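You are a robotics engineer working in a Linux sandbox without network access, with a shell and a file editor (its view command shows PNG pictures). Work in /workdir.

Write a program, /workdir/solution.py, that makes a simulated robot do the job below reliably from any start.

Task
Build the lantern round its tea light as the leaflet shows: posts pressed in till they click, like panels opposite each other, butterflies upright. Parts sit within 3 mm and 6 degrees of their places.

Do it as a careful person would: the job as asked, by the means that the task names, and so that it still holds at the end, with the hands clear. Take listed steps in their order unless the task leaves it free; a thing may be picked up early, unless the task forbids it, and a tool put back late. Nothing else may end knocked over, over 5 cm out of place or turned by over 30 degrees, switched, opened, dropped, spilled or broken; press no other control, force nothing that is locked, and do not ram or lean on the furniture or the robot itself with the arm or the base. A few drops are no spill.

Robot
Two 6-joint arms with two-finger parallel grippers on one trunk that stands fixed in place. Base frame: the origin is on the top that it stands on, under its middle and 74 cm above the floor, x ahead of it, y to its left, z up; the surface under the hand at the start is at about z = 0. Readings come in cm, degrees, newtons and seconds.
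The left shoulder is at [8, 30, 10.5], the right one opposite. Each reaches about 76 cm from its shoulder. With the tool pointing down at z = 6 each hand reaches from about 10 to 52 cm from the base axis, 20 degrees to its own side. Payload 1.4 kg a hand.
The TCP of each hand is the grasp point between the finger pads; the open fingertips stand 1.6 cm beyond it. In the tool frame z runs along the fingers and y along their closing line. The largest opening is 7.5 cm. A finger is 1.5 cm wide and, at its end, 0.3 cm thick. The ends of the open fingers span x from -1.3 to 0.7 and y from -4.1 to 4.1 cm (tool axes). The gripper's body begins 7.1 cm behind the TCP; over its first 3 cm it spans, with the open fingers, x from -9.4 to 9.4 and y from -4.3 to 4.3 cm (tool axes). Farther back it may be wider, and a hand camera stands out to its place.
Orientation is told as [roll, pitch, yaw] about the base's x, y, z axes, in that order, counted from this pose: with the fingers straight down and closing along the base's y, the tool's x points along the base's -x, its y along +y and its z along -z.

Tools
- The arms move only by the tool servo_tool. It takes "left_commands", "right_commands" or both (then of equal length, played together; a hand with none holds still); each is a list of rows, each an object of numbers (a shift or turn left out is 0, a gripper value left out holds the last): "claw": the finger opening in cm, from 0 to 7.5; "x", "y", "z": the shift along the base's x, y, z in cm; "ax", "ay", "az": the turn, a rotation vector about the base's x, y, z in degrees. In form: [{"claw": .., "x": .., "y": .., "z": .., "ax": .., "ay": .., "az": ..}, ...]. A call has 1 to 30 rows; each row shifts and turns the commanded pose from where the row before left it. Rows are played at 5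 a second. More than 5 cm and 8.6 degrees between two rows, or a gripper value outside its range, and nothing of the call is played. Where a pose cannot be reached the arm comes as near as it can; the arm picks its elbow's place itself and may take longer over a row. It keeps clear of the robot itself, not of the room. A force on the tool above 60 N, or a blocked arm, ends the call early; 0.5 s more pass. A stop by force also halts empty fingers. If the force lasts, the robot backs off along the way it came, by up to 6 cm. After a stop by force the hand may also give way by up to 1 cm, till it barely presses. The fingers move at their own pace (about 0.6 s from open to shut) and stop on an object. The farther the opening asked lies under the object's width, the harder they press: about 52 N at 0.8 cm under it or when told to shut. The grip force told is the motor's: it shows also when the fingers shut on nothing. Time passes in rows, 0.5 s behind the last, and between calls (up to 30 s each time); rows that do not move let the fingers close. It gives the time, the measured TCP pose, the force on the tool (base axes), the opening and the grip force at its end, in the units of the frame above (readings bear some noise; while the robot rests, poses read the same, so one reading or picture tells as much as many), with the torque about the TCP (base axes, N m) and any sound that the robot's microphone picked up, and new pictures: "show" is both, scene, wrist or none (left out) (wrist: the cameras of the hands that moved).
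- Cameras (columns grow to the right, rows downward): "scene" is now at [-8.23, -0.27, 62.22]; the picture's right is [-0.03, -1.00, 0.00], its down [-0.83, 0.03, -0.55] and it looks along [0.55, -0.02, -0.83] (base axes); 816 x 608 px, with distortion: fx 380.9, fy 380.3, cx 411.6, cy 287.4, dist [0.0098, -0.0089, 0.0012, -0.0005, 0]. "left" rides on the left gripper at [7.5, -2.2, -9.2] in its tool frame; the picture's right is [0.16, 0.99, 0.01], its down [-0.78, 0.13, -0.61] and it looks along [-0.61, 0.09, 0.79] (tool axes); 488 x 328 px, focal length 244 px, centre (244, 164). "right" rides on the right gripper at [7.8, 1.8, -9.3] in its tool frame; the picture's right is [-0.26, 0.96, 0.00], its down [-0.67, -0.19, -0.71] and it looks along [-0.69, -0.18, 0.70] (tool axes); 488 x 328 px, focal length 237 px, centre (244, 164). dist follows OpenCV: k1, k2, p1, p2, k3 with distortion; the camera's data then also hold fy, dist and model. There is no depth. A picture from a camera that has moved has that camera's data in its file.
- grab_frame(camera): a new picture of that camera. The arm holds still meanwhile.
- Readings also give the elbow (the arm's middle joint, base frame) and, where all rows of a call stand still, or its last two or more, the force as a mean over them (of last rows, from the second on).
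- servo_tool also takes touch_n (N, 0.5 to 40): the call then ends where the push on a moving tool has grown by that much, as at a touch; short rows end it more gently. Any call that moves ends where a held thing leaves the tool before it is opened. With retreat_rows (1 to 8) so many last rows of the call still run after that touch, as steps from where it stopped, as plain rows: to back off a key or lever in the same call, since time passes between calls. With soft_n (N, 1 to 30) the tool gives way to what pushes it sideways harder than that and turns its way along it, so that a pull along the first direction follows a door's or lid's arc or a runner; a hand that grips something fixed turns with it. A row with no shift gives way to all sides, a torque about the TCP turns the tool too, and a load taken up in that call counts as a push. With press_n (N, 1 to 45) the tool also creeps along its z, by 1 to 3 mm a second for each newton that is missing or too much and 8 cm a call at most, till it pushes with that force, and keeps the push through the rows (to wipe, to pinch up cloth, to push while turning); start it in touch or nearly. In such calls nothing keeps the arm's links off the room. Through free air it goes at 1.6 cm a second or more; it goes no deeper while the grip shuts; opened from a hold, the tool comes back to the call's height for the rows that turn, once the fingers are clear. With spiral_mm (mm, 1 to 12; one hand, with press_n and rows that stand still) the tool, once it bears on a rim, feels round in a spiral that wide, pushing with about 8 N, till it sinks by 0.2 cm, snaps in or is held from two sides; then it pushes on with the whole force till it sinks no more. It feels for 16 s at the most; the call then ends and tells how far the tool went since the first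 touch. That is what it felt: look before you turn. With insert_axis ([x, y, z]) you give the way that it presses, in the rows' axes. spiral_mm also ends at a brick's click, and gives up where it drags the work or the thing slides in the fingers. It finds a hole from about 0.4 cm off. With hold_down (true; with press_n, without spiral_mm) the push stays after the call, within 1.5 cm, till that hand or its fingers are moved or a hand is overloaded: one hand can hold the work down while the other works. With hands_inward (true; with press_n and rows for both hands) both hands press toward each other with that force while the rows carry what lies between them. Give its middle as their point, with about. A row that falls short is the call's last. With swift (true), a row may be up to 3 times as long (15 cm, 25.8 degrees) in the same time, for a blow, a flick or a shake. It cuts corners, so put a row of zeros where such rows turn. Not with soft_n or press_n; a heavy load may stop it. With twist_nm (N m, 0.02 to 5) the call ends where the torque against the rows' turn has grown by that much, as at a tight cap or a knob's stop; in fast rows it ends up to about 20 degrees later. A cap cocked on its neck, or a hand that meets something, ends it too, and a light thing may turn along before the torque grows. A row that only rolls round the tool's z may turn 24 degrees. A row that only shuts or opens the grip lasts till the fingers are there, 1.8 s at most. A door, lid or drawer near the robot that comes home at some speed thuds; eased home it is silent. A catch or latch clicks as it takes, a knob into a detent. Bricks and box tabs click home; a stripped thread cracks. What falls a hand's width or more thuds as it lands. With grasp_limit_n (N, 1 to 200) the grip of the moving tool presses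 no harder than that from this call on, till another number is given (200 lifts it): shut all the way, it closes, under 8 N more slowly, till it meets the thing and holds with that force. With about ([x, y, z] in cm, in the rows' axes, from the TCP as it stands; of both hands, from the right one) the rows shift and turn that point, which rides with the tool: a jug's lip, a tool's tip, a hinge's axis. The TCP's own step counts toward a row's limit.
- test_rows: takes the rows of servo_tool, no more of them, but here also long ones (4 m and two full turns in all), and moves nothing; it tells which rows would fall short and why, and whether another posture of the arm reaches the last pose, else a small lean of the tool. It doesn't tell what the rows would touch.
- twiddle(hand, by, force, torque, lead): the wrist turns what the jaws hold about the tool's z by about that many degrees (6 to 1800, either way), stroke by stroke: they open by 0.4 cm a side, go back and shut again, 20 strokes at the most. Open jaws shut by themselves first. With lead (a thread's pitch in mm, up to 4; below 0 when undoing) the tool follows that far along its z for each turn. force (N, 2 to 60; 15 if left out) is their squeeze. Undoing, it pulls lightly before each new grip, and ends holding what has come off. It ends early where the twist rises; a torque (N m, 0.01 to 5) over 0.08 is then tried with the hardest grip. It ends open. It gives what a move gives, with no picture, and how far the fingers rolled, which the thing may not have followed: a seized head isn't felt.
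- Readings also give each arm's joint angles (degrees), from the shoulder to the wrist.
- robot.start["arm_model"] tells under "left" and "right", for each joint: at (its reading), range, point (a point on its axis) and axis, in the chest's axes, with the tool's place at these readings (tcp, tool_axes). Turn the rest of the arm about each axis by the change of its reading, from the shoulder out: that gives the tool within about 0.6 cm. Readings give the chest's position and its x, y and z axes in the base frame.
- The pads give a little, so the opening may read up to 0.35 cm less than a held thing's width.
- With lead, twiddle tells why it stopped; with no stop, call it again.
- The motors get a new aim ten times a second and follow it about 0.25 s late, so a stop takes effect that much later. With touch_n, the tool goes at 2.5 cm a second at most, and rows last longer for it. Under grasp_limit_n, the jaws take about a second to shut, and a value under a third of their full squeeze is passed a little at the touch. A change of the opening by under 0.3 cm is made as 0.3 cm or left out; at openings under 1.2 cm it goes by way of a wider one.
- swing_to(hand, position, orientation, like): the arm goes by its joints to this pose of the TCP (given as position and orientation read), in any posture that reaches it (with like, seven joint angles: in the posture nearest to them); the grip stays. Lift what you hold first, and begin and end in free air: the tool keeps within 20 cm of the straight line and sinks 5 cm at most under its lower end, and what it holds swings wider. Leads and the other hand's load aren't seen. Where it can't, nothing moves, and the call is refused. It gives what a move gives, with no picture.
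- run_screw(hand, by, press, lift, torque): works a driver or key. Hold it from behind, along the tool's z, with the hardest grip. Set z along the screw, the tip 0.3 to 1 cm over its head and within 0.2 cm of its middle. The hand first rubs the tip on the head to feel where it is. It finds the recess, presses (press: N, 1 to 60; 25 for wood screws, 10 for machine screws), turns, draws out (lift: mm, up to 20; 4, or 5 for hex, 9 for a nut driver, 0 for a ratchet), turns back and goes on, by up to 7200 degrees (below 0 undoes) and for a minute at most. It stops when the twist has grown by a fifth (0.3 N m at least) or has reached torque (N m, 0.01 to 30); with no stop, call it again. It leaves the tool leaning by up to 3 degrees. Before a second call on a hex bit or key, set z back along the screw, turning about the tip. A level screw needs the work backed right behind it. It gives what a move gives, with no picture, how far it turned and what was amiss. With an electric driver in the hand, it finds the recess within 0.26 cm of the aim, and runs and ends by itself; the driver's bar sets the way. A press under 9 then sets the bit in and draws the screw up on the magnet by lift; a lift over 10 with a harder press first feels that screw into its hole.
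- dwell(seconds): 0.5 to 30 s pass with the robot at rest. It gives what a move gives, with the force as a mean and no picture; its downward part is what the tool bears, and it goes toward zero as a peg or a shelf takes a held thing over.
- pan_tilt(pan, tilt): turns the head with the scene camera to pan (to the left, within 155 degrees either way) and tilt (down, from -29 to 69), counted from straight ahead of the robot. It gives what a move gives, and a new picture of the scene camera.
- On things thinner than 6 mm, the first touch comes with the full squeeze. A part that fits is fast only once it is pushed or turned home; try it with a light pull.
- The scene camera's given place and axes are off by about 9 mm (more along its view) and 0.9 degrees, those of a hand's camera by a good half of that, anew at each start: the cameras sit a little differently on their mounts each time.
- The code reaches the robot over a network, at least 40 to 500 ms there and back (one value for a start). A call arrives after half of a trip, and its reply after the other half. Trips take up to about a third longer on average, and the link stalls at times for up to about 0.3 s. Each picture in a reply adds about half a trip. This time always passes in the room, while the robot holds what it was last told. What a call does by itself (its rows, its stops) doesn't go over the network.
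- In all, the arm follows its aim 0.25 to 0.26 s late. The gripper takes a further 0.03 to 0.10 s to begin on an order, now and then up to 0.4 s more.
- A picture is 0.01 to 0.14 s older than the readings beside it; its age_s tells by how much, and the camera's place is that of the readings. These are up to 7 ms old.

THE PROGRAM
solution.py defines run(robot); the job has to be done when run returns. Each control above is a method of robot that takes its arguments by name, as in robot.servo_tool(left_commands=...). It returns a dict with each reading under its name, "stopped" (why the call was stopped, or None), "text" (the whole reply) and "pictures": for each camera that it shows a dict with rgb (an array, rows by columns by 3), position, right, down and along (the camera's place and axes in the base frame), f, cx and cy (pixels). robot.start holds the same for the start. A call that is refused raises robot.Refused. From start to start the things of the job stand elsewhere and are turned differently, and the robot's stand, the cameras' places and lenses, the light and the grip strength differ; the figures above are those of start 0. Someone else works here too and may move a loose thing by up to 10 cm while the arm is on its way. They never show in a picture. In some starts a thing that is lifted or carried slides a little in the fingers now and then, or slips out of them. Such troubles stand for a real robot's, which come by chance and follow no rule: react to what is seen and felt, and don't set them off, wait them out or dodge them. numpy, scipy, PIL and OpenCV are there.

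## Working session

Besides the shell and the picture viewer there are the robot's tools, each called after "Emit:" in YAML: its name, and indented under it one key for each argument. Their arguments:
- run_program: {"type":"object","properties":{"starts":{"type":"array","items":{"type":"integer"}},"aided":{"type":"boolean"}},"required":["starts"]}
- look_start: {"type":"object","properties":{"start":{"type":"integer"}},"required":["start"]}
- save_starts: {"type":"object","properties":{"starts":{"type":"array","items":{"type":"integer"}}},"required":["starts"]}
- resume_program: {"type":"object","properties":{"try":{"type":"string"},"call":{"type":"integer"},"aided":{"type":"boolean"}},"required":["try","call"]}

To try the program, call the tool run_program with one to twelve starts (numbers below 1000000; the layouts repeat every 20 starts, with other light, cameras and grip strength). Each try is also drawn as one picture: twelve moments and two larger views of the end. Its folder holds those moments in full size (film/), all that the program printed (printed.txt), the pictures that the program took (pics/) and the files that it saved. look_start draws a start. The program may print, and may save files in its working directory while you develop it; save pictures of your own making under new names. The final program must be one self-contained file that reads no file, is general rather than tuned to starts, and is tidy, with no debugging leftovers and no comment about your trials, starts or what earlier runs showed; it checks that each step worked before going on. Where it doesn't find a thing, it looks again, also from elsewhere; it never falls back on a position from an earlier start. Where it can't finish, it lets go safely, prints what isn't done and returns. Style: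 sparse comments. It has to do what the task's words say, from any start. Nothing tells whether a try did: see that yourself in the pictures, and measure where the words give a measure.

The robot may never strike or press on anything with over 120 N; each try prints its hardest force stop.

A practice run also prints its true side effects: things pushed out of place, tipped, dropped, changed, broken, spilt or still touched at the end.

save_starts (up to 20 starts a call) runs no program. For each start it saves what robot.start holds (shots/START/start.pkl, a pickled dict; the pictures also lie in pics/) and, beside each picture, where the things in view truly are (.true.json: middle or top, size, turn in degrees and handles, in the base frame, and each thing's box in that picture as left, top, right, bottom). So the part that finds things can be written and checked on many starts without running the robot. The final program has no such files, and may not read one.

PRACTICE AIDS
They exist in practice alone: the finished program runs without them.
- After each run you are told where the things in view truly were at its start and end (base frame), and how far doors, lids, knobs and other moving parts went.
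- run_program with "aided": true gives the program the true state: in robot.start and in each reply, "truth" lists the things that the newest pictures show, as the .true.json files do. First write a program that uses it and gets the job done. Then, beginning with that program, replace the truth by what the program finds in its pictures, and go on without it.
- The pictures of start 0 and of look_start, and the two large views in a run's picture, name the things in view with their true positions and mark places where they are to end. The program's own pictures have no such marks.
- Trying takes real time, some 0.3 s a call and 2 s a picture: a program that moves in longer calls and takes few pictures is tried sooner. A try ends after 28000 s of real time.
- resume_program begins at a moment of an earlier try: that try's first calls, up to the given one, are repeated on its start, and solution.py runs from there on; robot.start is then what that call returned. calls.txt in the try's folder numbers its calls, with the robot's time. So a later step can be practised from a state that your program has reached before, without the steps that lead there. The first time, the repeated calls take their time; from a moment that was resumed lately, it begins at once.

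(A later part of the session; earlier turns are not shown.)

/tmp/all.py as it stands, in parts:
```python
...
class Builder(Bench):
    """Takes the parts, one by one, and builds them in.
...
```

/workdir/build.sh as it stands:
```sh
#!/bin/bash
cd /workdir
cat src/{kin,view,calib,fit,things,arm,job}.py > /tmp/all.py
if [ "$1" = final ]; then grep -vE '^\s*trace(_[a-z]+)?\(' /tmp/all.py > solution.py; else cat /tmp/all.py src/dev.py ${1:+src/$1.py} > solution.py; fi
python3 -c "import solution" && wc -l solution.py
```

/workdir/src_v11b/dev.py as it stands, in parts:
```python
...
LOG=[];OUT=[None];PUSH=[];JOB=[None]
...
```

Emit:
run_program:
  starts: [150,151,152,153,154,155,156,157,159,160,161,162]

```text
start 150: the program ran to its end; ended at 976 s after 506 calls; force stops 0; side effects: none; picture: runs/040_start150/film.png
truly, at the start (base frame, cm): square lantern base middle [29.3, 1.1, 0.4], turned 151.0 degrees; teal butterfly panel middle [26.0, 23.6, 4.5], turned -101.0 degrees; purple flower panel middle [29.8, 22.9, 4.5], turned -101.0 degrees; teal butterfly panel middle [33.6, 22.2, 4.5], turned -101.0 degrees; purple flower panel middle [37.4, 21.4, 4.5], turned -101.0 degrees; white wax tea light middle [20.4, -18.6, 1.2], turned 54.0 degrees; lantern roof middle [34.2, -23.1, 2.9], turned -94.0 degrees; grooved post middle [24.5, 17.1, 4.5], turned 160.0 degrees; grooved post middle [28.3, 16.4, 4.5], turned -48.0 degrees; grooved post middle [32.2, 15.6, 4.5], turned 44.0 degrees; grooved post middle [36.0, 14.9, 4.5], turned 88.0 degrees; panel rack middle [31.1, 20.4, 0.5], turned -101.0 degrees; roof board middle [28.0, -18.6, 0.0], turned -90.0 degrees; pink napkin middle [26.6, -49.9, 1.0], its own corners [[22.5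, -52.5, -0.5], [18.0, -45.9, -0.5], [24.2, -38.6, -0.5], [36.6, -59.7, -0.5]], 32% lying open; lantern leaflet middle [53.4, 2.2, 11.8], turned -87.0 degrees
truly, at the end (base frame, cm): square lantern base middle [29.4, 1.1, 0.4], turned 151.0 degrees; teal butterfly panel middle [32.4, -0.6, 4.8], turned -119.0 degrees; purple flower panel middle [27.6, -2.0, 4.8], turned -29.0 degrees; teal butterfly panel middle [26.3, 2.8, 4.8], turned -119.0 degrees; purple flower panel middle [31.0, 4.2, 4.8], turned -29.0 degrees; lantern roof middle [29.4, 1.2, 11.1], turned -29.0 degrees; grooved post middle [30.7, -3.7, 4.5], turned 151.0 degrees; grooved post middle [28.0, 5.9, 4.5], turned 61.0 degrees; grooved post middle [24.6, -0.3, 4.5], turned 61.0 degrees; grooved post middle [34.1, 2.5, 4.5], turned 61.0 degrees; pink napkin middle [26.6, -49.9, 1.0], its own corners [[22.5, -52.5, -0.5], [18.0, -45.9, -0.5], [24.2, -38.6, -0.5], [36.6, -59.7, -0.5]], 32% lying open; panel rack middle [31.1, 20.4, 0.5], turned -101.0 degrees; roof board middle [28.0, -18.6, 0.0], turned -90.0 degrees
The lantern is built.

start 151: the program ran to its end; ended at 794 s after 446 calls; force stops 0; side effects: none; picture: runs/040_start151/film.png
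truly, at the start (base frame, cm): square lantern base middle [29.4, -3.9, 0.9], turned -25.0 degrees; teal butterfly panel middle [12.4, 14.6, 5.2], turned -80.0 degrees; purple flower panel middle [16.6, 15.4, 5.2], turned -80.0 degrees; teal butterfly panel middle [20.5, 16.0, 5.2], turned -80.0 degrees; purple flower panel middle [24.5, 16.8, 5.2], turned -80.0 degrees; white wax tea light middle [22.4, -32.1, 1.7], turned 43.0 degrees; lantern roof middle [32.9, -26.4, 3.7], turned -142.0 degrees; grooved post middle [13.6, 7.7, 5.2], turned -31.0 degrees; grooved post middle [17.6, 8.4, 5.2], turned 176.0 degrees; grooved post middle [21.7, 9.1, 5.2], turned 139.0 degrees; grooved post middle [25.7, 9.8, 5.2], turned -84.0 degrees; roof board middle [27.2, -25.2, 0.5], turned -67.0 degrees; pink napkin middle [35.1, -54.6, 1.5], its own corners [[32.0, -58.3, 0.0], [25.7, -53.4, 0.0], [29.4, -44.5, 0.0], [47.6, -61.0, 0.0]], 32% lying open; panel rack middle [18.8, 13.4, 1.1], turned -80.0 degrees; lantern leaflet middle [48.6, 0.1, 12.8], turned -69.0 degrees
truly, at the end (base frame, cm): square lantern base middle [29.4, -3.8, 0.9], turned -26.0 degrees; teal butterfly panel middle [32.7, -5.4, 5.6], turned -115.0 degrees; purple flower panel middle [31.0, -0.4, 5.6], turned -26.0 degrees; teal butterfly panel middle [26.0, -2.2, 5.6], turned -116.0 degrees; purple flower panel middle [27.7, -7.1, 5.6], turned -26.0 degrees; lantern roof middle [29.4, -3.7, 12.2], turned -116.0 degrees; grooved post middle [27.6, 1.1, 5.3], turned 64.0 degrees; grooved post middle [24.4, -5.6, 5.3], turned 155.0 degrees; grooved post middle [34.3, -2.1, 5.3], turned 155.0 degrees; grooved post middle [31.1, -8.8, 5.3], turned -116.0 degrees; pink napkin middle [35.1, -54.6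, 1.5], its own corners [[32.0, -58.3, 0.0], [25.7, -53.4, 0.0], [29.4, -44.5, 0.0], [47.6, -61.0, 0.0]], 32% lying open; roof board middle [27.2, -25.2, 0.5], turned -67.0 degrees; panel rack middle [18.9, 13.4, 1.1], turned -80.0 degrees
The lantern is built.

start 152: the program ran to its end; ended at 898 s after 466 calls; force stops 0; side effects: none; picture: runs/040_start152/film.png
truly, at the start (base frame, cm): square lantern base middle [27.0, -9.3, 0.6], turned 72.0 degrees; teal butterfly panel middle [24.5, 10.4, 4.9], turned -95.0 degrees; purple flower panel middle [28.5, 10.0, 4.9], turned -95.0 degrees; teal butterfly panel middle [32.6, 9.7, 4.9], turned -95.0 degrees; purple flower panel middle [36.7, 9.3, 4.9], turned -95.0 degrees; white wax tea light middle [27.7, -22.5, 1.6], turned 101.0 degrees; lantern roof middle [38.4, -30.1, 3.6], turned 89.0 degrees; grooved post middle [23.6, 3.5, 4.9], turned -116.0 degrees; grooved post middle [27.7, 3.1, 4.9], turned -30.0 degrees; grooved post middle [31.8, 2.7, 4.9], turned 71.0 degrees; grooved post middle [35.8, 2.3, 4.9], turned 22.0 degrees; roof board middle [33.7, -25.3, 0.3], turned -76.0 degrees; panel rack middle [30.1, 7.6, 0.8], turned -95.0 degrees; lantern leaflet middle [57.7, -5.7, 12.2], turned -72.0 degrees; pink napkin middle [40.2, -60.7, 1.2], its own corners [[36.7, -64.1, -0.3], [30.9, -58.6, -0.3], [35.3, -50.1, -0.3], [52.0, -68.1, -0.3]], 32% lying open
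truly, at the end (base frame, cm): square lantern base middle [27.0, -9.3, 0.6], turned 72.0 degrees; teal butterfly panel middle [23.5, -8.1, 5.3], turned -108.0 degrees; lantern roof middle [27.0, -9.3, 11.9], turned 161.0 degrees; grooved post middle [22.3, -11.6, 5.0], turned -18.0 degrees; grooved post middle [24.7, -4.6, 5.0], turned 72.0 degrees; roof board middle [33.7, -25.3, 0.3], turned -76.0 degrees; pink napkin middle [40.2, -60.7, 1.2], its own corners [[36.7, -64.1, -0.3], [30.9, -58.6, -0.3], [35.3, -50.1, -0.3], [52.0, -68.1, -0.3]], 32% lying open; panel rack middle [29.8, 7.6, 0.8], turned -95.0 degrees
The lantern is built.

start 153: the program ran to its end; ended at 949 s after 454 calls; force stops 0; side effects: none; picture: runs/040_start153/film.png
truly, at the start (base frame, cm): square lantern base middle [27.4, -2.8, 0.6], turned -76.0 degrees; teal butterfly panel middle [21.0, 21.4, 4.7], turned -67.0 degrees; purple flower panel middle [24.6, 22.9, 4.7], turned -67.0 degrees; teal butterfly panel middle [28.3, 24.4, 4.7], turned -67.0 degrees; purple flower panel middle [31.7, 25.8, 4.7], turned -67.0 degrees; white wax tea light middle [33.3, -20.4, 1.5], turned -48.0 degrees; lantern roof middle [43.1, -14.7, 3.4], turned 4.0 degrees; grooved post middle [23.6, 15.1, 4.7], turned -42.0 degrees; grooved post middle [27.2, 16.6, 4.7], turned 46.0 degrees; grooved post middle [30.8, 18.1, 4.7], turned -136.0 degrees; grooved post middle [34.5, 19.6, 4.7], turned 55.0 degrees; roof board middle [36.9, -16.8, 0.2], turned -78.0 degrees; panel rack middle [27.3, 21.5, 0.7], turned -67.0 degrees; pink napkin middle [44.9, -47.8, 1.2], its own corners [[41.8, -51.6, -0.3], [35.4, -46.7, -0.3], [39.0, -37.8, -0.3], [57.4, -54.1, -0.3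]], 32% lying open; lantern leaflet middle [58.9, 0.4, 12.3], turned -77.0 degrees
truly, at the end (base frame, cm): square lantern base middle [27.4, -2.9, 0.6], turned -77.0 degrees; teal butterfly panel middle [30.9, -2.0, 5.1], turned -77.0 degrees; purple flower panel middle [26.6, 0.6, 5.1], turned 13.0 degrees; teal butterfly panel middle [24.0, -3.7, 5.1], turned -77.0 degrees; purple flower panel middle [28.2, -6.4, 5.1], turned 13.0 degrees; lantern roof middle [27.3, -2.8, 11.4], turned 13.0 degrees; grooved post middle [31.7, -5.5, 4.8], turned 13.0 degrees; grooved post middle [24.8, -7.1, 4.8], turned 103.0 degrees; grooved post middle [23.1, -0.2, 4.8], turned -167.0 degrees; grooved post middle [30.1, 1.4, 4.8], turned -77.0 degrees; pink napkin middle [44.9, -47.8, 1.2], its own corners [[41.8, -51.6, -0.3], [35.4, -46.7, -0.3], [39.0, -37.8, -0.3], [57.4, -54.1, -0.3]], 32% lying open; panel rack middle [27.3, 21.5, 0.7], turned -67.0 degrees; roof board middle [36.9, -16.8, 0.2], turned -78.0 degrees
The lantern is built.

start 154: the program ran to its end; ended at 899 s after 436 calls; force stops 0; side effects: none; picture: runs/040_start154/film.png
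truly, at the start (base frame, cm): square lantern base middle [28.0, -4.9, 0.0], turned 11.0 degrees; teal butterfly panel middle [16.3, 11.3, 4.2], turned -75.0 degrees; purple flower panel middle [20.2, 12.3, 4.2], turned -75.0 degrees; teal butterfly panel middle [24.1, 13.4, 4.2], turned -75.0 degrees; purple flower panel middle [28.0, 14.4, 4.2], turned -75.0 degrees; white wax tea light middle [28.0, -17.4, 1.0], turned 94.0 degrees; lantern roof middle [38.7, -16.1, 2.6], turned -49.0 degrees; grooved post middle [18.1, 4.6, 4.2], turned -23.0 degrees; grooved post middle [22.0, 5.6, 4.2], turned 159.0 degrees; grooved post middle [25.9, 6.7, 4.2], turned 67.0 degrees; grooved post middle [29.8, 7.7, 4.2], turned 118.0 degrees; roof board middle [31.8, -21.3, -0.4], turned -95.0 degrees; panel rack middle [22.8, 10.6, 0.1], turned -75.0 degrees; pink napkin middle [39.0, -56.2, 0.6], its own corners [[35.8, -59.9, -0.9], [29.5, -55.0, -0.9], [33.3, -46.1, -0.9], [51.5, -62.6, -0.9]], 32% lying open; lantern leaflet middle [54.5, -1.2, 11.7], turned -83.0 degrees
truly, at the end (base frame, cm): square lantern base middle [28.1, -4.9, 0.0], turned 12.0 degrees; purple flower panel middle [31.6, -4.2, 4.6], turned -78.0 degrees; teal butterfly panel middle [27.3, -1.3, 4.6], turned 12.0 degrees; purple flower panel middle [24.5, -5.6, 4.6], turned -78.0 degrees; lantern roof middle [28.1, -5.0, 11.1], turned -78.0 degrees; grooved post middle [32.4, -7.8, 4.3], turned -169.0 degrees; grooved post middle [30.9, -0.6, 4.3], turned 12.0 degrees; grooved post middle [23.8, -2.1, 4.3], turned 101.0 degrees; grooved post middle [25.2, -9.2, 4.3], turned 101.0 degrees; pink napkin middle [39.0, -56.2, 0.6], its own corners [[35.8, -59.9, -0.9], [29.5, -55.0, -0.9], [33.3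, -46.1, -0.9], [51.5, -62.6, -0.9]], 32% lying open; roof board middle [31.8, -21.3, -0.4], turned -95.0 degrees; panel rack middle [22.7, 10.6, 0.1], turned -75.0 degrees
The lantern is built.

start 155: the program ran to its end; ended at 811 s after 458 calls; force stops 0; side effects: none; picture: runs/040_start155/film.png
truly, at the start (base frame, cm): square lantern base middle [28.2, -2.7, 0.3], turned -92.0 degrees; teal butterfly panel middle [17.8, 12.5, 4.5], turned -78.0 degrees; purple flower panel middle [21.7, 13.3, 4.5], turned -78.0 degrees; teal butterfly panel middle [25.6, 14.1, 4.5], turned -78.0 degrees; purple flower panel middle [29.3, 14.9, 4.5], turned -78.0 degrees; white wax tea light middle [19.9, -21.6, 1.2], turned 4.0 degrees; lantern roof middle [22.1, -33.3, 2.8], turned 17.0 degrees; grooved post middle [19.2, 5.8, 4.5], turned 175.0 degrees; grooved post middle [23.1, 6.6, 4.5], turned -68.0 degrees; grooved post middle [27.0, 7.5, 4.5], turned 50.0 degrees; grooved post middle [30.9, 8.3, 4.5], turned 174.0 degrees; roof board middle [26.7, -25.4, -0.1], turned -87.0 degrees; lantern leaflet middle [50.1, -9.0, 12.5], turned -86.0 degrees; panel rack middle [24.1, 11.5, 0.5], turned -78.0 degrees; pink napkin middle [34.0, -57.8, 0.9], its own corners [[30.6, -61.2, -0.6], [24.7, -55.7, -0.6], [29.2, -47.2, -0.6], [45.9, -65.3, -0.6]], 32% lying open
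truly, at the end (base frame, cm): square lantern base middle [28.2, -2.7, 0.3], turned -91.0 degrees; teal butterfly panel middle [28.2, -6.3, 4.9], turned -1.0 degrees; purple flower panel middle [31.9, -2.8, 4.9], turned -91.0 degrees; teal butterfly panel middle [28.3, 0.9, 4.9], turned -1.0 degrees; purple flower panel middle [24.6, -2.6, 4.9], turned -91.0 degrees; white wax tea light middle [28.2, -2.7, 1.5], turned 157.0 degrees; lantern roof middle [28.3, -2.7, 11.3], turned 179.0 degrees; grooved post middle [31.9, 0.9, 4.6], turned 180.0 degrees; grooved post middle [31.8, -6.3, 4.6], turned -90.0 degrees; grooved post middle [24.7, 1.0, 4.6], turned -1.0 degrees; grooved post middle [24.6, -6.2, 4.6], turned -91.0 degrees; pink napkin middle [34.0, -57.8, 0.9], its own corners [[30.6, -61.2, -0.6], [24.7, -55.7, -0.6], [29.2, -47.2, -0.6], [45.9, -65.3, -0.6]], 32% lying open; roof board middle [26.7, -25.4, -0.1], turned -87.0 degrees; panel rack middle [24.1, 11.5, 0.5], turned -78.0 degrees; lantern leaflet middle [50.1, -9.0, 12.5], turned -86.0 degrees
The lantern is built.

start 156: the program ran to its end; ended at 1012 s after 485 calls; force stops 0; side effects: none; picture: runs/040_start156/film.png
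truly, at the start (base frame, cm): square lantern base middle [31.3, -6.5, 0.2], turned 41.0 degrees; teal butterfly panel middle [26.5, 16.9, 4.4], turned -88.0 degrees; purple flower panel middle [30.7, 17.1, 4.4], turned -88.0 degrees; teal butterfly panel middle [34.4, 17.2, 4.4], turned -88.0 degrees; purple flower panel middle [38.4, 17.4, 4.4], turned -88.0 degrees; white wax tea light middle [25.6, -20.9, 1.1], turned 43.0 degrees; lantern roof middle [33.0, -25.8, 3.0], turned 83.0 degrees; grooved post middle [26.7, 10.1, 4.4], turned -86.0 degrees; grooved post middle [30.7, 10.2, 4.4], turned 41.0 degrees; grooved post middle [34.7, 10.4, 4.4], turned 76.0 degrees; grooved post middle [38.7, 10.6, 4.4], turned -72.0 degrees; roof board middle [29.6, -24.2, -0.2], turned -102.0 degrees; panel rack middle [32.5, 14.9, 0.4], turned -88.0 degrees; lantern leaflet middle [53.5, -14.7, 12.2], turned -93.0 degrees; pink napkin middle [29.3, -55.0, 0.8], its own corners [[25.3, -57.8, -0.7], [20.5, -51.4, -0.7], [26.4, -43.8, -0.7], [39.8, -64.4, -0.7]], 32% lying open
truly, at the end (base frame, cm): square lantern base middle [31.4, -6.5, 0.2], turned 41.0 degrees; teal butterfly panel middle [29.0, -3.8, 4.8], turned -139.0 degrees; purple flower panel middle [28.6, -8.9, 4.8], turned -49.0 degrees; teal butterfly panel middle [33.7, -9.2, 4.8], turned -139.0 degrees; purple flower panel middle [34.1, -4.1, 4.8], turned -49.0 degrees; lantern roof middle [31.4, -6.6, 11.2], turned 131.0 degrees; grooved post middle [36.5, -6.8, 4.5], turned -49.0 degrees; grooved post middle [31.1, -11.6, 4.5], turned -49.0 degrees; grooved post middle [26.3, -6.2, 4.5], turned 42.0 degrees; grooved post middle [31.7, -1.4, 4.5], turned -138.0 degrees; pink napkin middle [29.3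, -55.0, 0.8], its own corners [[25.3, -57.8, -0.7], [20.5, -51.4, -0.7], [26.4, -43.8, -0.7], [39.8, -64.4, -0.7]], 32% lying open; roof board middle [29.6, -24.2, -0.2], turned -102.0 degrees; panel rack middle [32.5, 14.9, 0.4], turned -88.0 degrees; lantern leaflet middle [53.5, -14.7, 12.2], turned -93.0 degrees
The lantern is built.

start 157: the program ran to its end; ended at 1046 s after 544 calls; force stops 0; side effects: none; picture: runs/040_start157/film.png
truly, at the start (base frame, cm): square lantern base middle [24.5, -0.2, 0.4], turned -120.0 degrees; teal butterfly panel middle [24.0, 20.8, 4.7], turned -93.0 degrees; purple flower panel middle [28.2, 20.6, 4.7], turned -93.0 degrees; teal butterfly panel middle [32.4, 20.4, 4.7], turned -93.0 degrees; purple flower panel middle [36.5, 20.2, 4.7], turned -93.0 degrees; white wax tea light middle [25.7, -25.0, 1.2], turned 179.0 degrees; lantern roof middle [21.3, -17.8, 3.2], turned 84.0 degrees; grooved post middle [23.5, 13.7, 4.7], turned -49.0 degrees; grooved post middle [27.6, 13.5, 4.7], turned 72.0 degrees; grooved post middle [31.8, 13.3, 4.7], turned -4.0 degrees; grooved post middle [35.9, 13.1, 4.7], turned 171.0 degrees; panel rack middle [29.9, 18.1, 0.5], turned -93.0 degrees; roof board middle [22.0, -19.3, -0.1], turned -94.0 degrees; lantern leaflet middle [54.3, -7.8, 11.8], turned -105.0 degrees; pink napkin middle [23.2, -51.9, 0.9], its own corners [[19.0, -54.4, -0.6], [14.7, -47.7, -0.6], [21.0, -40.5, -0.6], [33.0, -62.0, -0.6]], 32% lying open
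truly, at the end (base frame, cm): square lantern base middle [24.5, -0.2, 0.4], turned -121.0 degrees; teal butterfly panel middle [27.8, -2.2, 5.1], turned -121.0 degrees; purple flower panel middle [22.6, -3.5, 5.1], turned -30.0 degrees; teal butterfly panel middle [21.3, 1.7, 5.1], turned -121.0 degrees; purple flower panel middle [26.4, 3.0, 5.1], turned -31.0 degrees; lantern roof middle [24.5, -0.2, 11.8], turned 149.0 degrees; grooved post middle [19.4, -1.6, 4.8], turned -30.0 degrees; grooved post middle [29.7, 1.1, 4.8], turned 60.0 degrees; grooved post middle [25.9, -5.4, 4.8], turned -31.0 degrees; grooved post middle [23.2, 4.9, 4.8], turned 150.0 degrees; pink napkin middle [23.2, -51.9, 0.9], its own corners [[19.0, -54.4, -0.6], [14.7, -47.7, -0.6], [21.0, -40.5, -0.6], [33.0, -62.0, -0.6]], 32% lying open; roof board middle [22.0, -19.3, -0.1], turned -94.0 degrees; panel rack middle [30.0, 18.1, 0.5], turned -93.0 degrees
The lantern is built.

start 159: the program ran to its end; ended at 712 s after 374 calls; force stops 0; side effects: none; picture: runs/040_start159/film.png
truly, at the start (base frame, cm): square lantern base middle [25.6, -2.0, 0.1], turned 131.0 degrees; teal butterfly panel middle [23.1, 17.2, 4.3], turned -104.0 degrees; purple flower panel middle [26.9, 16.3, 4.3], turned -104.0 degrees; teal butterfly panel middle [30.7, 15.4, 4.3], turned -104.0 degrees; purple flower panel middle [34.6, 14.4, 4.3], turned -104.0 degrees; white wax tea light middle [18.2, -26.8, 1.0], turned 145.0 degrees; lantern roof middle [28.8, -24.0, 2.9], turned 83.0 degrees; grooved post middle [21.3, 10.7, 4.3], turned 98.0 degrees; grooved post middle [25.1, 9.8, 4.3], turned 78.0 degrees; grooved post middle [28.9, 8.9, 4.3], turned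 -176.0 degrees; grooved post middle [32.7, 7.9, 4.3], turned -74.0 degrees; lantern leaflet middle [51.3, -9.1, 12.3], turned -86.0 degrees; roof board middle [25.5, -23.7, -0.3], turned -97.0 degrees; panel rack middle [28.1, 13.7, 0.3], turned -104.0 degrees; pink napkin middle [21.5, -56.6, 0.8], its own corners [[17.3, -59.1, -0.8], [13.0, -52.3, -0.8], [19.4, -45.2, -0.8], [31.2, -66.8, -0.8]], 32% lying open
truly, at the end (base frame, cm): square lantern base middle [25.6, -2.0, 0.1], turned 131.0 degrees; teal butterfly panel middle [22.8, -4.3, 4.6], turned -49.0 degrees; purple flower panel middle [26.9, 16.3, 4.3], turned -104.0 degrees; teal butterfly panel middle [28.2, 0.3, 4.6], turned -49.0 degrees; purple flower panel middle [34.6, 14.4, 4.3], turned -104.0 degrees; white wax tea light middle [25.5, -2.1, 1.3], turned -144.0 degrees; lantern roof middle [28.8, -24.0, 2.9], turned 83.0 degrees; grooved post middle [25.9, 3.0, 4.3], turned 131.0 degrees; grooved post middle [30.6, -2.3, 4.3], turned 42.0 degrees; grooved post middle [20.5, -1.7, 4.3], turned -139.0 degrees; grooved post middle [25.2, -7.0, 4.3], turned -139.0 degrees; pink napkin middle [21.5, -56.6, 0.8], its own corners [[17.3, -59.1, -0.8], [13.0, -52.3, -0.8], [19.4, -45.2, -0.8], [31.2, -66.8, -0.8]], 32% lying open; roof board middle [25.5, -23.7, -0.3], turned -97.0 degrees; panel rack middle [28.0, 13.7, 0.3], turned -104.0 degrees; lantern leaflet middle [51.3, -9.1, 12.3], turned -86.0 degrees
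Stopped: no arm can bring the purple panel to its place. Not built in: purple panel, purple panel, roof.

start 160: the program ran to its end; ended at 863 s after 439 calls; force stops 0; side effects: none; picture: runs/040_start160/film.png
truly, at the start (base frame, cm): square lantern base middle [24.5, -2.5, 0.9], turned -96.0 degrees; teal butterfly panel middle [24.1, 19.4, 5.1], turned -92.0 degrees; purple flower panel middle [28.1, 19.3, 5.1], turned -92.0 degrees; teal butterfly panel middle [32.1, 19.2, 5.1], turned -92.0 degrees; purple flower panel middle [36.1, 19.0, 5.1], turned -92.0 degrees; white wax tea light middle [24.7, -16.5, 1.8], turned 24.0 degrees; lantern roof middle [31.1, -28.0, 3.7], turned -120.0 degrees; grooved post middle [23.6, 12.6, 5.1], turned 153.0 degrees; grooved post middle [27.6, 12.4, 5.1], turned 121.0 degrees; grooved post middle [31.6, 12.3, 5.1], turned -52.0 degrees; grooved post middle [35.7, 12.2, 5.1], turned -61.0 degrees; roof board middle [28.1, -21.5, 0.5], turned -102.0 degrees; panel rack middle [29.8, 16.9, 1.1], turned -92.0 degrees; lantern leaflet middle [57.0, -8.5, 13.1], turned -94.0 degrees; pink napkin middle [27.9, -54.4, 1.5], its own corners [[23.9, -57.2, 0.0], [19.1, -50.8, 0.0], [25.0, -43.2, 0.0], [38.3, -63.8, 0.0]], 32% lying open
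truly, at the end (base frame, cm): square lantern base middle [24.5, -2.5, 0.9], turned -96.0 degrees; teal butterfly panel middle [24.1, -6.1, 5.5], turned -5.0 degrees; purple flower panel middle [28.0, -2.8, 5.5], turned -96.0 degrees; teal butterfly panel middle [24.8, 1.1, 5.5], turned -6.0 degrees; purple flower panel middle [20.8, -2.1, 5.5], turned -96.0 degrees; lantern roof middle [24.5, -2.4, 12.0], turned -6.0 degrees; grooved post middle [27.7, -6.4, 5.2], turned 175.0 degrees; grooved post middle [28.4, 0.8, 5.2], turned 174.0 degrees; grooved post middle [21.2, 1.5, 5.2], turned -95.0 degrees; grooved post middle [20.5, -5.7, 5.2], turned 175.0 degrees; pink napkin middle [27.9, -54.4, 1.5], its own corners [[23.9, -57.2, 0.0], [19.1, -50.8, 0.0], [25.0, -43.2, 0.0], [38.3, -63.8, 0.0]], 32% lying open; roof board middle [28.1, -21.5, 0.5], turned -102.0 degrees; panel rack middle [29.8, 16.9, 1.1], turned -92.0 degrees
The lantern is built.

start 161: the program ran to its end; ended at 907 s after 525 calls; force stops 0; side effects: none; picture: runs/040_start161/film.png
truly, at the start (base frame, cm): square lantern base middle [20.6, -10.6, 0.5], turned -15.0 degrees; teal butterfly panel middle [11.7, 13.4, 4.7], turned -78.0 degrees; purple flower panel middle [15.7, 14.2, 4.7], turned -78.0 degrees; teal butterfly panel middle [19.6, 15.0, 4.7], turned -78.0 degrees; purple flower panel middle [23.5, 15.8, 4.7], turned -78.0 degrees; white wax tea light middle [22.8, -21.6, 1.3], turned 20.0 degrees; lantern roof middle [33.3, -29.6, 3.2], turned -41.0 degrees; grooved post middle [12.9, 6.6, 4.7], turned -64.0 degrees; grooved post middle [16.8, 7.4, 4.7], turned 140.0 degrees; grooved post middle [20.8, 8.3, 4.7], turned -144.0 degrees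; grooved post middle [24.7, 9.1, 4.7], turned 130.0 degrees; roof board middle [27.5, -26.1, 0.1], turned -85.0 degrees; lantern leaflet middle [47.2, -4.5, 11.9], turned -72.0 degrees; panel rack middle [17.9, 12.3, 0.7], turned -78.0 degrees; pink napkin middle [37.7, -57.1, 1.1], its own corners [[34.7, -61.0, -0.4], [28.2, -56.2, -0.4], [31.6, -47.2, -0.4], [50.4, -63.1, -0.4]], 32% lying open
truly, at the end (base frame, cm): square lantern base middle [20.6, -10.6, 0.5], turned -14.0 degrees; purple flower panel middle [19.6, -14.2, 5.1], turned 166.0 degrees; teal butterfly panel middle [17.1, -9.7, 5.1], turned -104.0 degrees; purple flower panel middle [21.5, -7.1, 5.1], turned -14.0 degrees; lantern roof middle [20.6, -10.7, 11.6], turned 75.0 degrees; grooved post middle [18.0, -6.2, 4.8], turned -105.0 degrees; grooved post middle [16.2, -13.3, 4.8], turned 76.0 degrees; pink napkin middle [37.7, -57.1, 1.1], its own corners [[34.7, -61.0, -0.4], [28.2, -56.2, -0.4], [31.6, -47.2, -0.4], [50.4, -63.1, -0.4]], 32% lying open; roof board middle [27.5, -26.1, 0.1], turned -85.0 degrees; panel rack middle [17.7, 12.4, 0.7], turned -78.0 degrees
The lantern is built.

start 162: the program ran to its end; ended at 892 s after 475 calls; force stops 0; side effects: none; picture: runs/040_start162/film.png
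truly, at the start (base frame, cm): square lantern base middle [28.0, -1.0, 0.9], turned 39.0 degrees; teal butterfly panel middle [27.4, 18.2, 5.0], turned -91.0 degrees; purple flower panel middle [23.5, 18.2, 5.0], turned -91.0 degrees; teal butterfly panel middle [31.2, 18.1, 5.0], turned -91.0 degrees; purple flower panel middle [35.1, 18.0, 5.0], turned -91.0 degrees; white wax tea light middle [25.4, -19.1, 1.7], turned 39.0 degrees; lantern roof middle [37.4, -16.6, 3.3], turned 100.0 degrees; grooved post middle [23.1, 11.5, 5.0], turned -94.0 degrees; grooved post middle [27.1, 11.4, 5.0], turned -59.0 degrees; grooved post middle [31.0, 11.3, 5.0], turned -107.0 degrees; grooved post middle [35.0, 11.2, 5.0], turned -66.0 degrees; roof board middle [29.5, -22.5, 0.4], turned -87.0 degrees; panel rack middle [29.1, 15.9, 1.0], turned -91.0 degrees; lantern leaflet middle [52.9, 6.1, 12.6], turned -88.0 degrees; pink napkin middle [33.1, -55.3, 1.5], its own corners [[29.3, -58.4, 0.0], [24.0, -52.4, 0.0], [29.2, -44.3, 0.0], [44.2, -63.8, 0.0]], 32% lying open
truly, at the end (base frame, cm): square lantern base middle [28.0, -1.1, 0.9], turned 39.0 degrees; teal butterfly panel middle [25.3, -3.3, 5.4], turned -51.0 degrees; purple flower panel middle [30.3, -3.9, 5.4], turned -141.0 degrees; teal butterfly panel middle [30.8, 1.2, 5.4], turned -51.0 degrees; purple flower panel middle [25.8, 1.7, 5.4], turned -141.0 degrees; lantern roof middle [28.0, -1.0, 11.7], turned 129.0 degrees; grooved post middle [33.1, -1.6, 5.1], turned -141.0 degrees; grooved post middle [23.0, -0.6, 5.1], turned -50.0 degrees; grooved post middle [28.5, 4.0, 5.1], turned -141.0 degrees; grooved post middle [27.5, -6.1, 5.1], turned -141.0 degrees; pink napkin middle [33.1, -55.3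, 1.5], its own corners [[29.3, -58.4, 0.0], [24.0, -52.4, 0.0], [29.2, -44.3, 0.0], [44.2, -63.8, 0.0]], 32% lying open; roof board middle [29.5, -22.5, 0.4], turned -87.0 degrees; panel rack middle [29.1, 15.9, 1.0], turned -91.0 degrees
The lantern is built.
```

View /workdir/runs/040_start159/film.png

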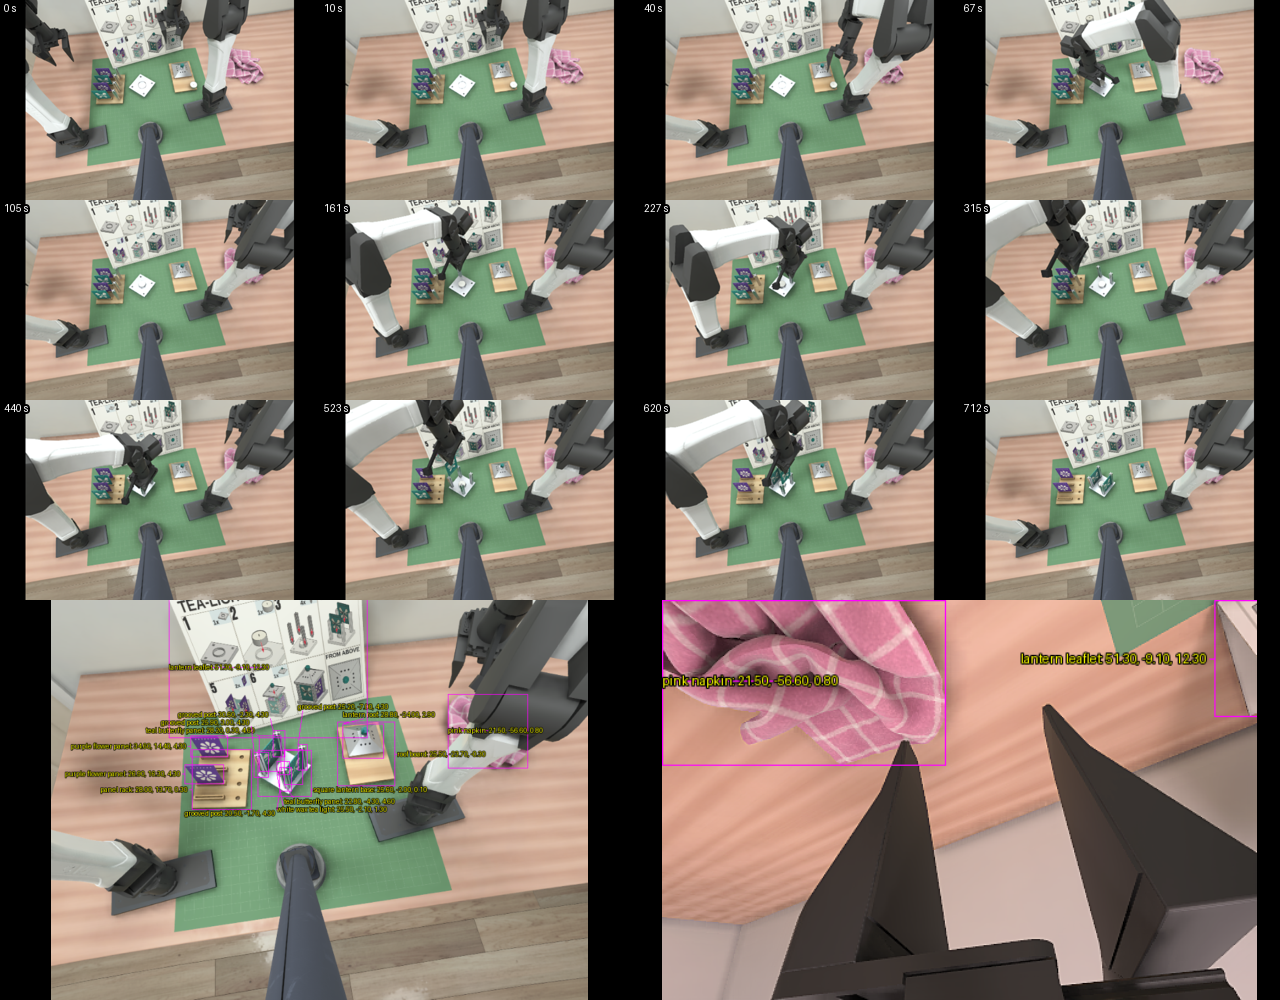

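```bash
cd /workdir && cat src/calib.py; ls runs/040_start159/pics | tail -30 | tr '\n' ' '; for d in runs/*; do n=${d##*start}; n=${n%%[!0-9]*}; r=${d:5:3}; [ -n "$n" ] && [ $((10#$r)) -ge 28 ] && echo $((n%20)); done | sort -n | uniq -c | awk '{printf "L%s:%s ",$2,$1}'
```

```text
# ---------------------------------------------------------------- where an arm truly is


def read_pose(reply, hand):
    R = Rotation.from_euler("xyz", reply[hand + "_orientation"], degrees=True).as_matrix()
    return pose(R @ DOWN, reply[hand + "_position"])


def carry(arm):
    """How a small shift and turn look from a point that lies arm away."""
    A = np.eye(6)
    A[:3, 3:] = np.radians(np.cross(np.eye(3), arm)).T
    return A


def finger_edges(opening):
    edges = []
    for s in (1, -1):
        tip, knee, root, nail, heel, back = np.array(
            [[0.51, 0.28, 1.53], [0.587, 0.734, -1.24], [0.59, 2.313, -5], [0.51, 0, 1.53],
             [-0.85, 0.02, 1.14], [-4.46, 0.21, -3]]) * [1, s, 1] + Y * s * opening / 2
        edges += [[tip, knee, tip + Y * s], [knee, root, knee + Y * s], [nail, tip, tip + Z]]
        edges += [[heel, back, heel - Y * s]] * (opening > 2.5)
    return np.array(edges)


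def hand_mask(view, opening):
    mask = np.zeros((view.h, view.w), np.uint8)
    blade = np.array([[0.55, 0, 1.6], [0.55, 0.3, 1.6], [-0.5, 0, 1.6],
                      [0.6, 0.75, -1.2], [-7.5, 0.4, -7], [0.6, 0, -7]])
    heel = np.array([[0.6, 0.75, -1.2], [0.6, 2.4, -5], [0.7, 2.7, -7.2], [0.6, 0, -7], [0.6, 0, -1.2]])
    parts = [part * [1, s, 1] + Y * s * opening / 2 for part in (blade, heel) for s in (1, -1)]
    for part in parts + [[[0.9, y, z] for y in (-6.5, 6.5) for z in (-6.7, -12)]]:
        cv2.fillConvexPoly(mask, cv2.convexHull(view.project(apply(view.tool, part)).round().astype(np.int32)), 1)
    return grow(mask, 2).astype(np.float32)


class Calibration:
    """Joint offsets, camera mount, stand and wrist sag, filtered from the hand camera's true poses."""

    SPREAD = np.r_[1.5, 0.6, 0.7, 3, 3, 3, [0.6] * 3, [0.4] * 3, 2.5, 2.5, 1, 0.3, 0.6, 1.5, 0.012, 0.012]
    SLOP = np.array([0.1, 0.05, 0.05, 0.1, 0.1, 0.08])

    def __init__(self, side, mount):
        self.side, self.told_mount = side, mount
        self.x = np.r_[np.zeros(16), -0.9, 0, 0.035, 0.05]
        self.P = np.diag(self.SPREAD ** 2)
        self.play, self.backlash = np.zeros(6), np.array([0.14, 0.05, 0.03, 0.03, 0.08, 0.08])
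        self.last_q, self.last_flank, self.leftover = np.zeros((3, 6))
        self.fixes = 0

    @property
    def ready(self):
        return self.fixes >= 4

    @property
    def mount(self):
        return nudge(self.told_mount, self.x[6:12])

    @property
    def stand(self):
        return pose(rot(self.x[15:18]), self.x[12:15])

    def see_fingers(self, view, opening):
        """Learns the camera's mount from the fingers' outline."""
        kept, view.T = view.T, np.eye(4)
        grey = view.colour.mean(2)
        x = self.x[6:12].copy()

        def edges(m):
            return apply(inv(nudge(self.told_mount, m)), finger_edges(opening))

        rough = Sight(view, edges, blur(np.minimum(grey, 115), 2.0))
        rough.lay(x)
        steps = np.mgrid[-10:11, -10:11, -10:11].reshape(3, -1).T * 0.17
        uv = view.project(rough.points(x)[::2] - (steps @ self.told_mount[:3, :3])[:, None])
        x[:3] += steps[np.argmax(rough.slopes(uv, rough.normal[::2]).sum(1))]
        fit = Fit([Sight(view, lambda m: edges(np.r_[m, x[3:]]), grey)], x[:3], [1] * 3, (4, 2))
        fit = Fit([Sight(view, edges, grey)], np.r_[fit.x, x[3:]], [1] * 6, (2, 1.5, 1.5))
        view.T = kept
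        if fit.share < 0.7:
            return
        gain = self.P[:, 6:12] @ np.linalg.inv(self.P[6:12, 6:12] + 4 * fit.cover + np.eye(6) * 0.03 ** 2)
        self.x += gain @ (fit.x - self.x[6:12])
        self.P -= gain @ self.P[6:12]

    def moved(self, dq):
        self.play = np.clip(self.play - dq, -self.backlash, self.backlash)

    def learn_backlash(self, q, surprise):
        flank = self.play / self.backlash
        if norm(q - self.last_q) < 6:
            crossed = flank - self.last_flank
            trace("play", crossed, surprise, self.backlash)
            self.backlash = np.clip(self.backlash + crossed * np.clip(surprise, -0.4, 0.4) / 12, 0.01, 0.3)
            self.play = flank * self.backlash

    def levers(self, q):
        places, turns, T = chain(self.side, q)
        return (turns * np.cross(apply(T, [-3, 0, -11]) - places, -Z)).sum(1)[3:5]

    def offsets(self, q, local=True):
        d = self.x[:6] + self.play
        d[3:5] += self.x[18:] * self.levers(q)
        return d + local * self.leftover * np.exp(-(norm(q - self.last_q) / 40) ** 2)

    def tool(self, q, local=True):
        return self.stand @ forward(self.side, q + self.offsets(q, local))

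    def joints(self, T):
        q = inverse(self.side, inv(self.stand) @ T)
        return None if q is None else q - self.offsets(q - self.x[:6])

    def camera(self, q):
        """The camera's pose and how it changes with the unknowns."""
        tool = self.tool(q, False)
        T = tool @ self.mount
        J = np.zeros((6, 20))
        J[:, :6] = (carry(T[:3, 3] - tool[:3, 3]) @ np.kron(np.eye(2), self.stand[:3, :3])
                    @ jacobian(self.side, q + self.offsets(q, False)))
        J[:, 6:12] = np.kron(np.eye(2), tool[:3, :3])
        J[:, 12:18] = carry(T[:3, 3] - self.x[12:15])
        J[:, 18:] = J[:, 3:5] * self.levers(q)
        return T, J

    def learn(self, q, seen, noise):
        """Takes in a measured pose of the camera, unless it is past belief; tells whether it did."""
        T, J = self.camera(q)
        slop = (J[:, :6] * self.SLOP ** 2) @ J[:, :6].T + np.eye(6) * 0.025 ** 2
        surprise = gap(seen, T) @ np.linalg.solve(J @ self.P @ J.T + slop + noise, gap(seen, T))
        if surprise > 150:
            return False
        doubt = (slop + noise) * max(1.0, surprise / 10) ** 2 * (1 if norm(q - self.last_q) > 10 else 30)
        before = self.x.copy()
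        for _ in range(3):
            gain = self.P @ J.T @ np.linalg.inv(J @ self.P @ J.T + doubt)
            self.x = before + gain @ (gap(seen, T) + J @ (self.x - before))
            T, J = self.camera(q)
        keep = np.eye(20) - gain @ J
        self.P = keep @ self.P @ keep.T + gain @ doubt @ gain.T
        T = nudge(T, slop @ np.linalg.solve(slop + noise, gap(seen, T)))
        true = inverse(self.side, inv(self.stand) @ T @ inv(self.mount))
        if true is not None:
            self.learn_backlash(q, true - q - self.offsets(q))
            self.last_q, self.last_flank = q, self.play / self.backlash
            self.leftover = true - q - self.offsets(q, False)
        self.fixes += 1
        return True

    def place(self, view, q, mat, landmark=None):
        """Gives the view its true pose; the landmark settles which of the grid's cells are in view."""
        view.T, view.located = self.camera(q)[0], False
        found = Grid(view).locate(inv(mat) @ view.T)
        if found:
            view.T = mat @ found[0]
            view.tool = view.T @ inv(self.mount)
            cells = landmark(view) if landmark else np.zeros(3)
            turn = np.kron(np.eye(2), mat[:3, :3])
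            noise = turn @ np.linalg.inv(found[1] + np.eye(6)) @ turn.T
            view.located = cells is not None and self.learn(q, shift(cells) @ view.T, noise)
        view.tool = self.tool(q)
        view.T = view.tool @ self.mount


369_left.json 369_left.png 378_left.json 378_left.png 381_left.json 381_left.png 384_left.json 384_left.png 387_left.json 387_left.png 391_left.json 391_left.png 394_left.json 394_left.png 397_left.json 397_left.png 400_left.json 400_left.png 404_left.json 404_left.png 407_left.json 407_left.png 411_left.json 411_left.png 414_left.json 414_left.png 417_left.json 417_left.png 420_left.json 420_left.png L0:5 L1:5 L2:5 L3:5 L4:6 L5:4 L6:5 L7:11 L8:4 L9:7 L10:5 L11:5 L12:4 L13:4 L14:5 L15:7 L16:6 L17:4 L19:1 
```

```bash
cd /workdir && cat > src/snap.py <<'E'


# practice aid: saves the planner's state before each choice
import copy
SNAP=[];_choose=Builder.choose
def _ch(self,parts,seat):
    SNAP.append(dict(seat=seat,name=parts[0].name,T=[p.T for p in parts],busy=self.busy.hand,view=len(LOG),
        things=[(type(t).__name__,t.name,t.T.copy(),t.k,w.name) for w in self.things for t in (w,*w.parts)],
        arms=[dict(hand=a.hand,q=a.q,lead=a.lead.copy(),refused=list(a.refused),opening=a.opening,claw=a.claw,pic=a.lens.pic,model=copy.deepcopy(vars(a.model))) for a in self.arms]))
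    pickle.dump(SNAP,open('snap.pkl','wb'))
    return _choose(self,parts,seat)
Builder.choose=_ch
E
./build.sh snap
```

```text
2381 solution.py
```

Emit:
run_program:
  starts: [159,19,59,79]

```text
start 159: the program ran to its end; ended at 736 s after 390 calls; force stops 0; side effects: none; picture: runs/041_start159/film.png
truly, at the start (base frame, cm): square lantern base middle [25.6, -2.0, 0.1], turned 131.0 degrees; teal butterfly panel middle [23.1, 17.2, 4.3], turned -104.0 degrees; purple flower panel middle [26.9, 16.3, 4.3], turned -104.0 degrees; teal butterfly panel middle [30.7, 15.4, 4.3], turned -104.0 degrees; purple flower panel middle [34.6, 14.4, 4.3], turned -104.0 degrees; white wax tea light middle [18.2, -26.8, 1.0], turned 145.0 degrees; lantern roof middle [28.8, -24.0, 2.9], turned 83.0 degrees; grooved post middle [21.3, 10.7, 4.3], turned 98.0 degrees; grooved post middle [25.1, 9.8, 4.3], turned 78.0 degrees; grooved post middle [28.9, 8.9, 4.3], turned -176.0 degrees; grooved post middle [32.7, 7.9, 4.3], turned -74.0 degrees; lantern leaflet middle [51.3, -9.1, 12.3], turned -86.0 degrees; roof board middle [25.5, -23.7, -0.3], turned -97.0 degrees; panel rack middle [28.1, 13.7, 0.3], turned -104.0 degrees; pink napkin middle [21.5, -56.6, 0.8], its own corners [[17.3, -59.1, -0.8], [13.0, -52.3, -0.8], [19.4, -45.2, -0.8], [31.2, -66.8, -0.8]], 32% lying open
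truly, at the end (base frame, cm): square lantern base middle [25.6, -2.0, 0.1], turned 131.0 degrees; teal butterfly panel middle [22.9, -4.3, 4.6], turned -49.0 degrees; purple flower panel middle [26.9, 16.3, 4.3], turned -104.0 degrees; teal butterfly panel middle [28.3, 0.3, 4.6], turned -49.0 degrees; purple flower panel middle [34.6, 14.4, 4.3], turned -104.0 degrees; white wax tea light middle [25.6, -2.1, 1.3], turned -139.0 degrees; lantern roof middle [28.8, -24.0, 2.9], turned 83.0 degrees; grooved post middle [26.0, 3.0, 4.3], turned 130.0 degrees; grooved post middle [30.6, -2.4, 4.3], turned 41.0 degrees; grooved post middle [20.6, -1.7, 4.3], turned -139.0 degrees; grooved post middle [25.3, -7.0, 4.3], turned -139.0 degrees; pink napkin middle [21.5, -56.6, 0.8], its own corners [[17.3, -59.1, -0.8], [13.0, -52.3, -0.8], [19.4, -45.2, -0.8], [31.2, -66.8, -0.8]], 32% lying open; roof board middle [25.5, -23.7, -0.3], turned -97.0 degrees; panel rack middle [28.1, 13.7, 0.3], turned -104.0 degrees; lantern leaflet middle [51.3, -9.1, 12.3], turned -86.0 degrees
Stopped: no arm can bring the purple panel to its place. Not built in: purple panel, purple panel, roof.

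start 19: the program ran to its end; ended at 3194 s after 1959 calls; force stops 0; side effects: none; picture: runs/041_start19/film.png
truly, at the start (base frame, cm): square lantern base middle [25.6, -2.0, 0.1], turned 131.0 degrees; teal butterfly panel middle [23.1, 17.2, 4.3], turned -104.0 degrees; purple flower panel middle [26.9, 16.3, 4.3], turned -104.0 degrees; teal butterfly panel middle [30.7, 15.4, 4.3], turned -104.0 degrees; purple flower panel middle [34.6, 14.4, 4.3], turned -104.0 degrees; white wax tea light middle [18.2, -26.8, 1.0], turned 145.0 degrees; lantern roof middle [28.8, -24.0, 2.9], turned 83.0 degrees; grooved post middle [21.3, 10.7, 4.3], turned 98.0 degrees; grooved post middle [25.1, 9.8, 4.3], turned 78.0 degrees; grooved post middle [28.9, 8.9, 4.3], turned -176.0 degrees; grooved post middle [32.7, 7.9, 4.3], turned -74.0 degrees; lantern leaflet middle [48.8, -8.6, 12.3], turned -94.0 degrees; roof board middle [25.5, -23.7, -0.3], turned -97.0 degrees; panel rack middle [28.1, 13.7, 0.3], turned -104.0 degrees; pink napkin middle [21.5, -56.6, 0.8], its own corners [[17.3, -59.1, -0.8], [13.0, -52.3, -0.8], [19.4, -45.2, -0.8], [31.2, -66.8, -0.8]], 32% lying open
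truly, at the end (base frame, cm): square lantern base middle [25.7, -2.3, 0.1], turned 133.0 degrees; teal butterfly panel middle [23.3, 17.1, 4.8], turned -102.0 degrees; purple flower panel middle [27.1, 16.3, 4.3], turned -103.0 degrees; teal butterfly panel middle [28.3, 0.2, 4.6], turned -47.0 degrees; purple flower panel middle [34.8, 14.4, 4.3], turned -103.0 degrees; white wax tea light middle [25.7, -2.3, 1.3], turned 123.0 degrees; lantern roof middle [28.8, -24.0, 2.9], turned 83.0 degrees; grooved post middle [25.8, 2.7, 4.3], turned 133.0 degrees; grooved post middle [30.7, -2.4, 4.3], turned 43.0 degrees; grooved post middle [25.5, -7.3, 4.3], turned 133.0 degrees; grooved post middle [20.6, -2.1, 4.3], turned -46.0 degrees; pink napkin middle [21.5, -56.6, 0.8], its own corners [[17.3, -59.1, -0.8], [13.0, -52.3, -0.8], [19.4, -45.2, -0.8], [31.2, -66.8, -0.8]], 32% lying open; roof board middle [25.5, -23.7, -0.3], turned -97.0 degrees; panel rack middle [28.2, 13.7, 0.3], turned -103.0 degrees; lantern leaflet middle [48.8, -8.6, 12.3], turned -94.0 degrees
Stopped: the teal panel is no longer where it was. Not built in: teal panel, purple panel, purple panel, roof.

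start 59: the simulator could not run this start; take another

start 79: the simulator could not run this start; take another
```

```bash
cd /workdir && grep -E "^(PLAN|DONE|TROUBLE|STOP)" runs/041_start159/out.txt | uniq -c | cut -c1-140; echo; grep -E "^(view|PLAN|DONE|TROUBLE|STOP)" runs/041_start19/out.txt | awk '/^view/{v=$2;next}{print v,$0}' | cut -c1-170 | head -50
```

```text
      1 PLAN tea light 2.78 right [-0.08  0.    0.62] 3.0
      1 DONE tea light 100.2
      1 PLAN post 1.56 left [-0.37  0.   -2.58] 15.0
      1 DONE post 204.2
      1 PLAN post 1.89 left [-0.37  0.   -2.58] 15.0
      1 DONE post 295.3
      1 PLAN post 1.12 left [-0.37  0.   -2.58] 15.0
      1 DONE post 363.1
      1 PLAN post 1.41 left [-0.37  0.   -2.58] 15.0
      1 DONE post 445.7
      1 PLAN teal panel 2.52 left [-0.38  0.   -1.79] 16.0
      1 DONE teal panel 595.2
      1 PLAN teal panel 2.34 left [-0.38  0.   -1.79] 16.0
      1 DONE teal panel 660.3
     13 TROUBLE no arm can bring the purple panel to its place 

9 PLAN tea light 2.6 right [-0.08  0.    0.62] 3.0
18 DONE tea light 98.5
23 PLAN post 1.53 left [-0.37  0.   -2.58] 15.0
33 DONE post 203.6
34 PLAN post 2.18 left [-0.42  0.   -2.63] 22.0
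44 DONE post 277.6
49 PLAN post 1.09 left [-0.37  0.   -2.58] 15.0
61 DONE post 374.8
62 PLAN post 1.53 left [-0.37  0.   -2.58] 15.0
69 DONE post 434.5
70 PLAN teal panel 3.79 left [-1.53  0.   -1.75] 10.0
77 DONE teal panel 531.0
78 PLAN teal panel 4.28 left [-1.53  0.   -1.75] 10.0
138 TROUBLE the teal panel does not go in 
204 TROUBLE the teal panel does not go in 
275 TROUBLE the teal panel does not go in 
281 PLAN teal panel 4.86 left [-1.53  0.   -1.75] 10.0
282 TROUBLE the teal panel is no longer where it was 
286 PLAN teal panel 4.67 left [-1.53  0.   -1.75] 10.0
287 TROUBLE the teal panel is no longer where it was 
291 PLAN teal panel 4.76 left [-1.53  0.   -1.75] 10.0
292 TROUBLE the teal panel is no longer where it was 
294 PLAN teal panel 4.64 left [-1.53  0.   -1.75] 10.0
301 TROUBLE a pose is out of the left arm's reach 
306 PLAN teal panel 5.31 left [-1.53  0.   -1.75] 10.0
307 TROUBLE the teal panel is no longer where it was 
310 PLAN teal panel 5.22 left [-1.53  0.   -1.75] 10.0
311 TROUBLE the teal panel is no longer where it was 
314 PLAN teal panel 5.19 left [-1.53  0.   -1.75] 10.0
315 TROUBLE the teal panel is no longer where it was 
318 PLAN teal panel 5.09 left [-1.53  0.   -1.75] 10.0
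319 TROUBLE the teal panel is no longer where it was 
322 PLAN teal panel 5.14 left [-1.53  0.   -1.75] 10.0
323 TROUBLE the teal panel is no longer where it was 
326 PLAN teal panel 5.15 left [-1.53  0.   -1.75] 10.0
327 TROUBLE the teal panel is no longer where it was 
```

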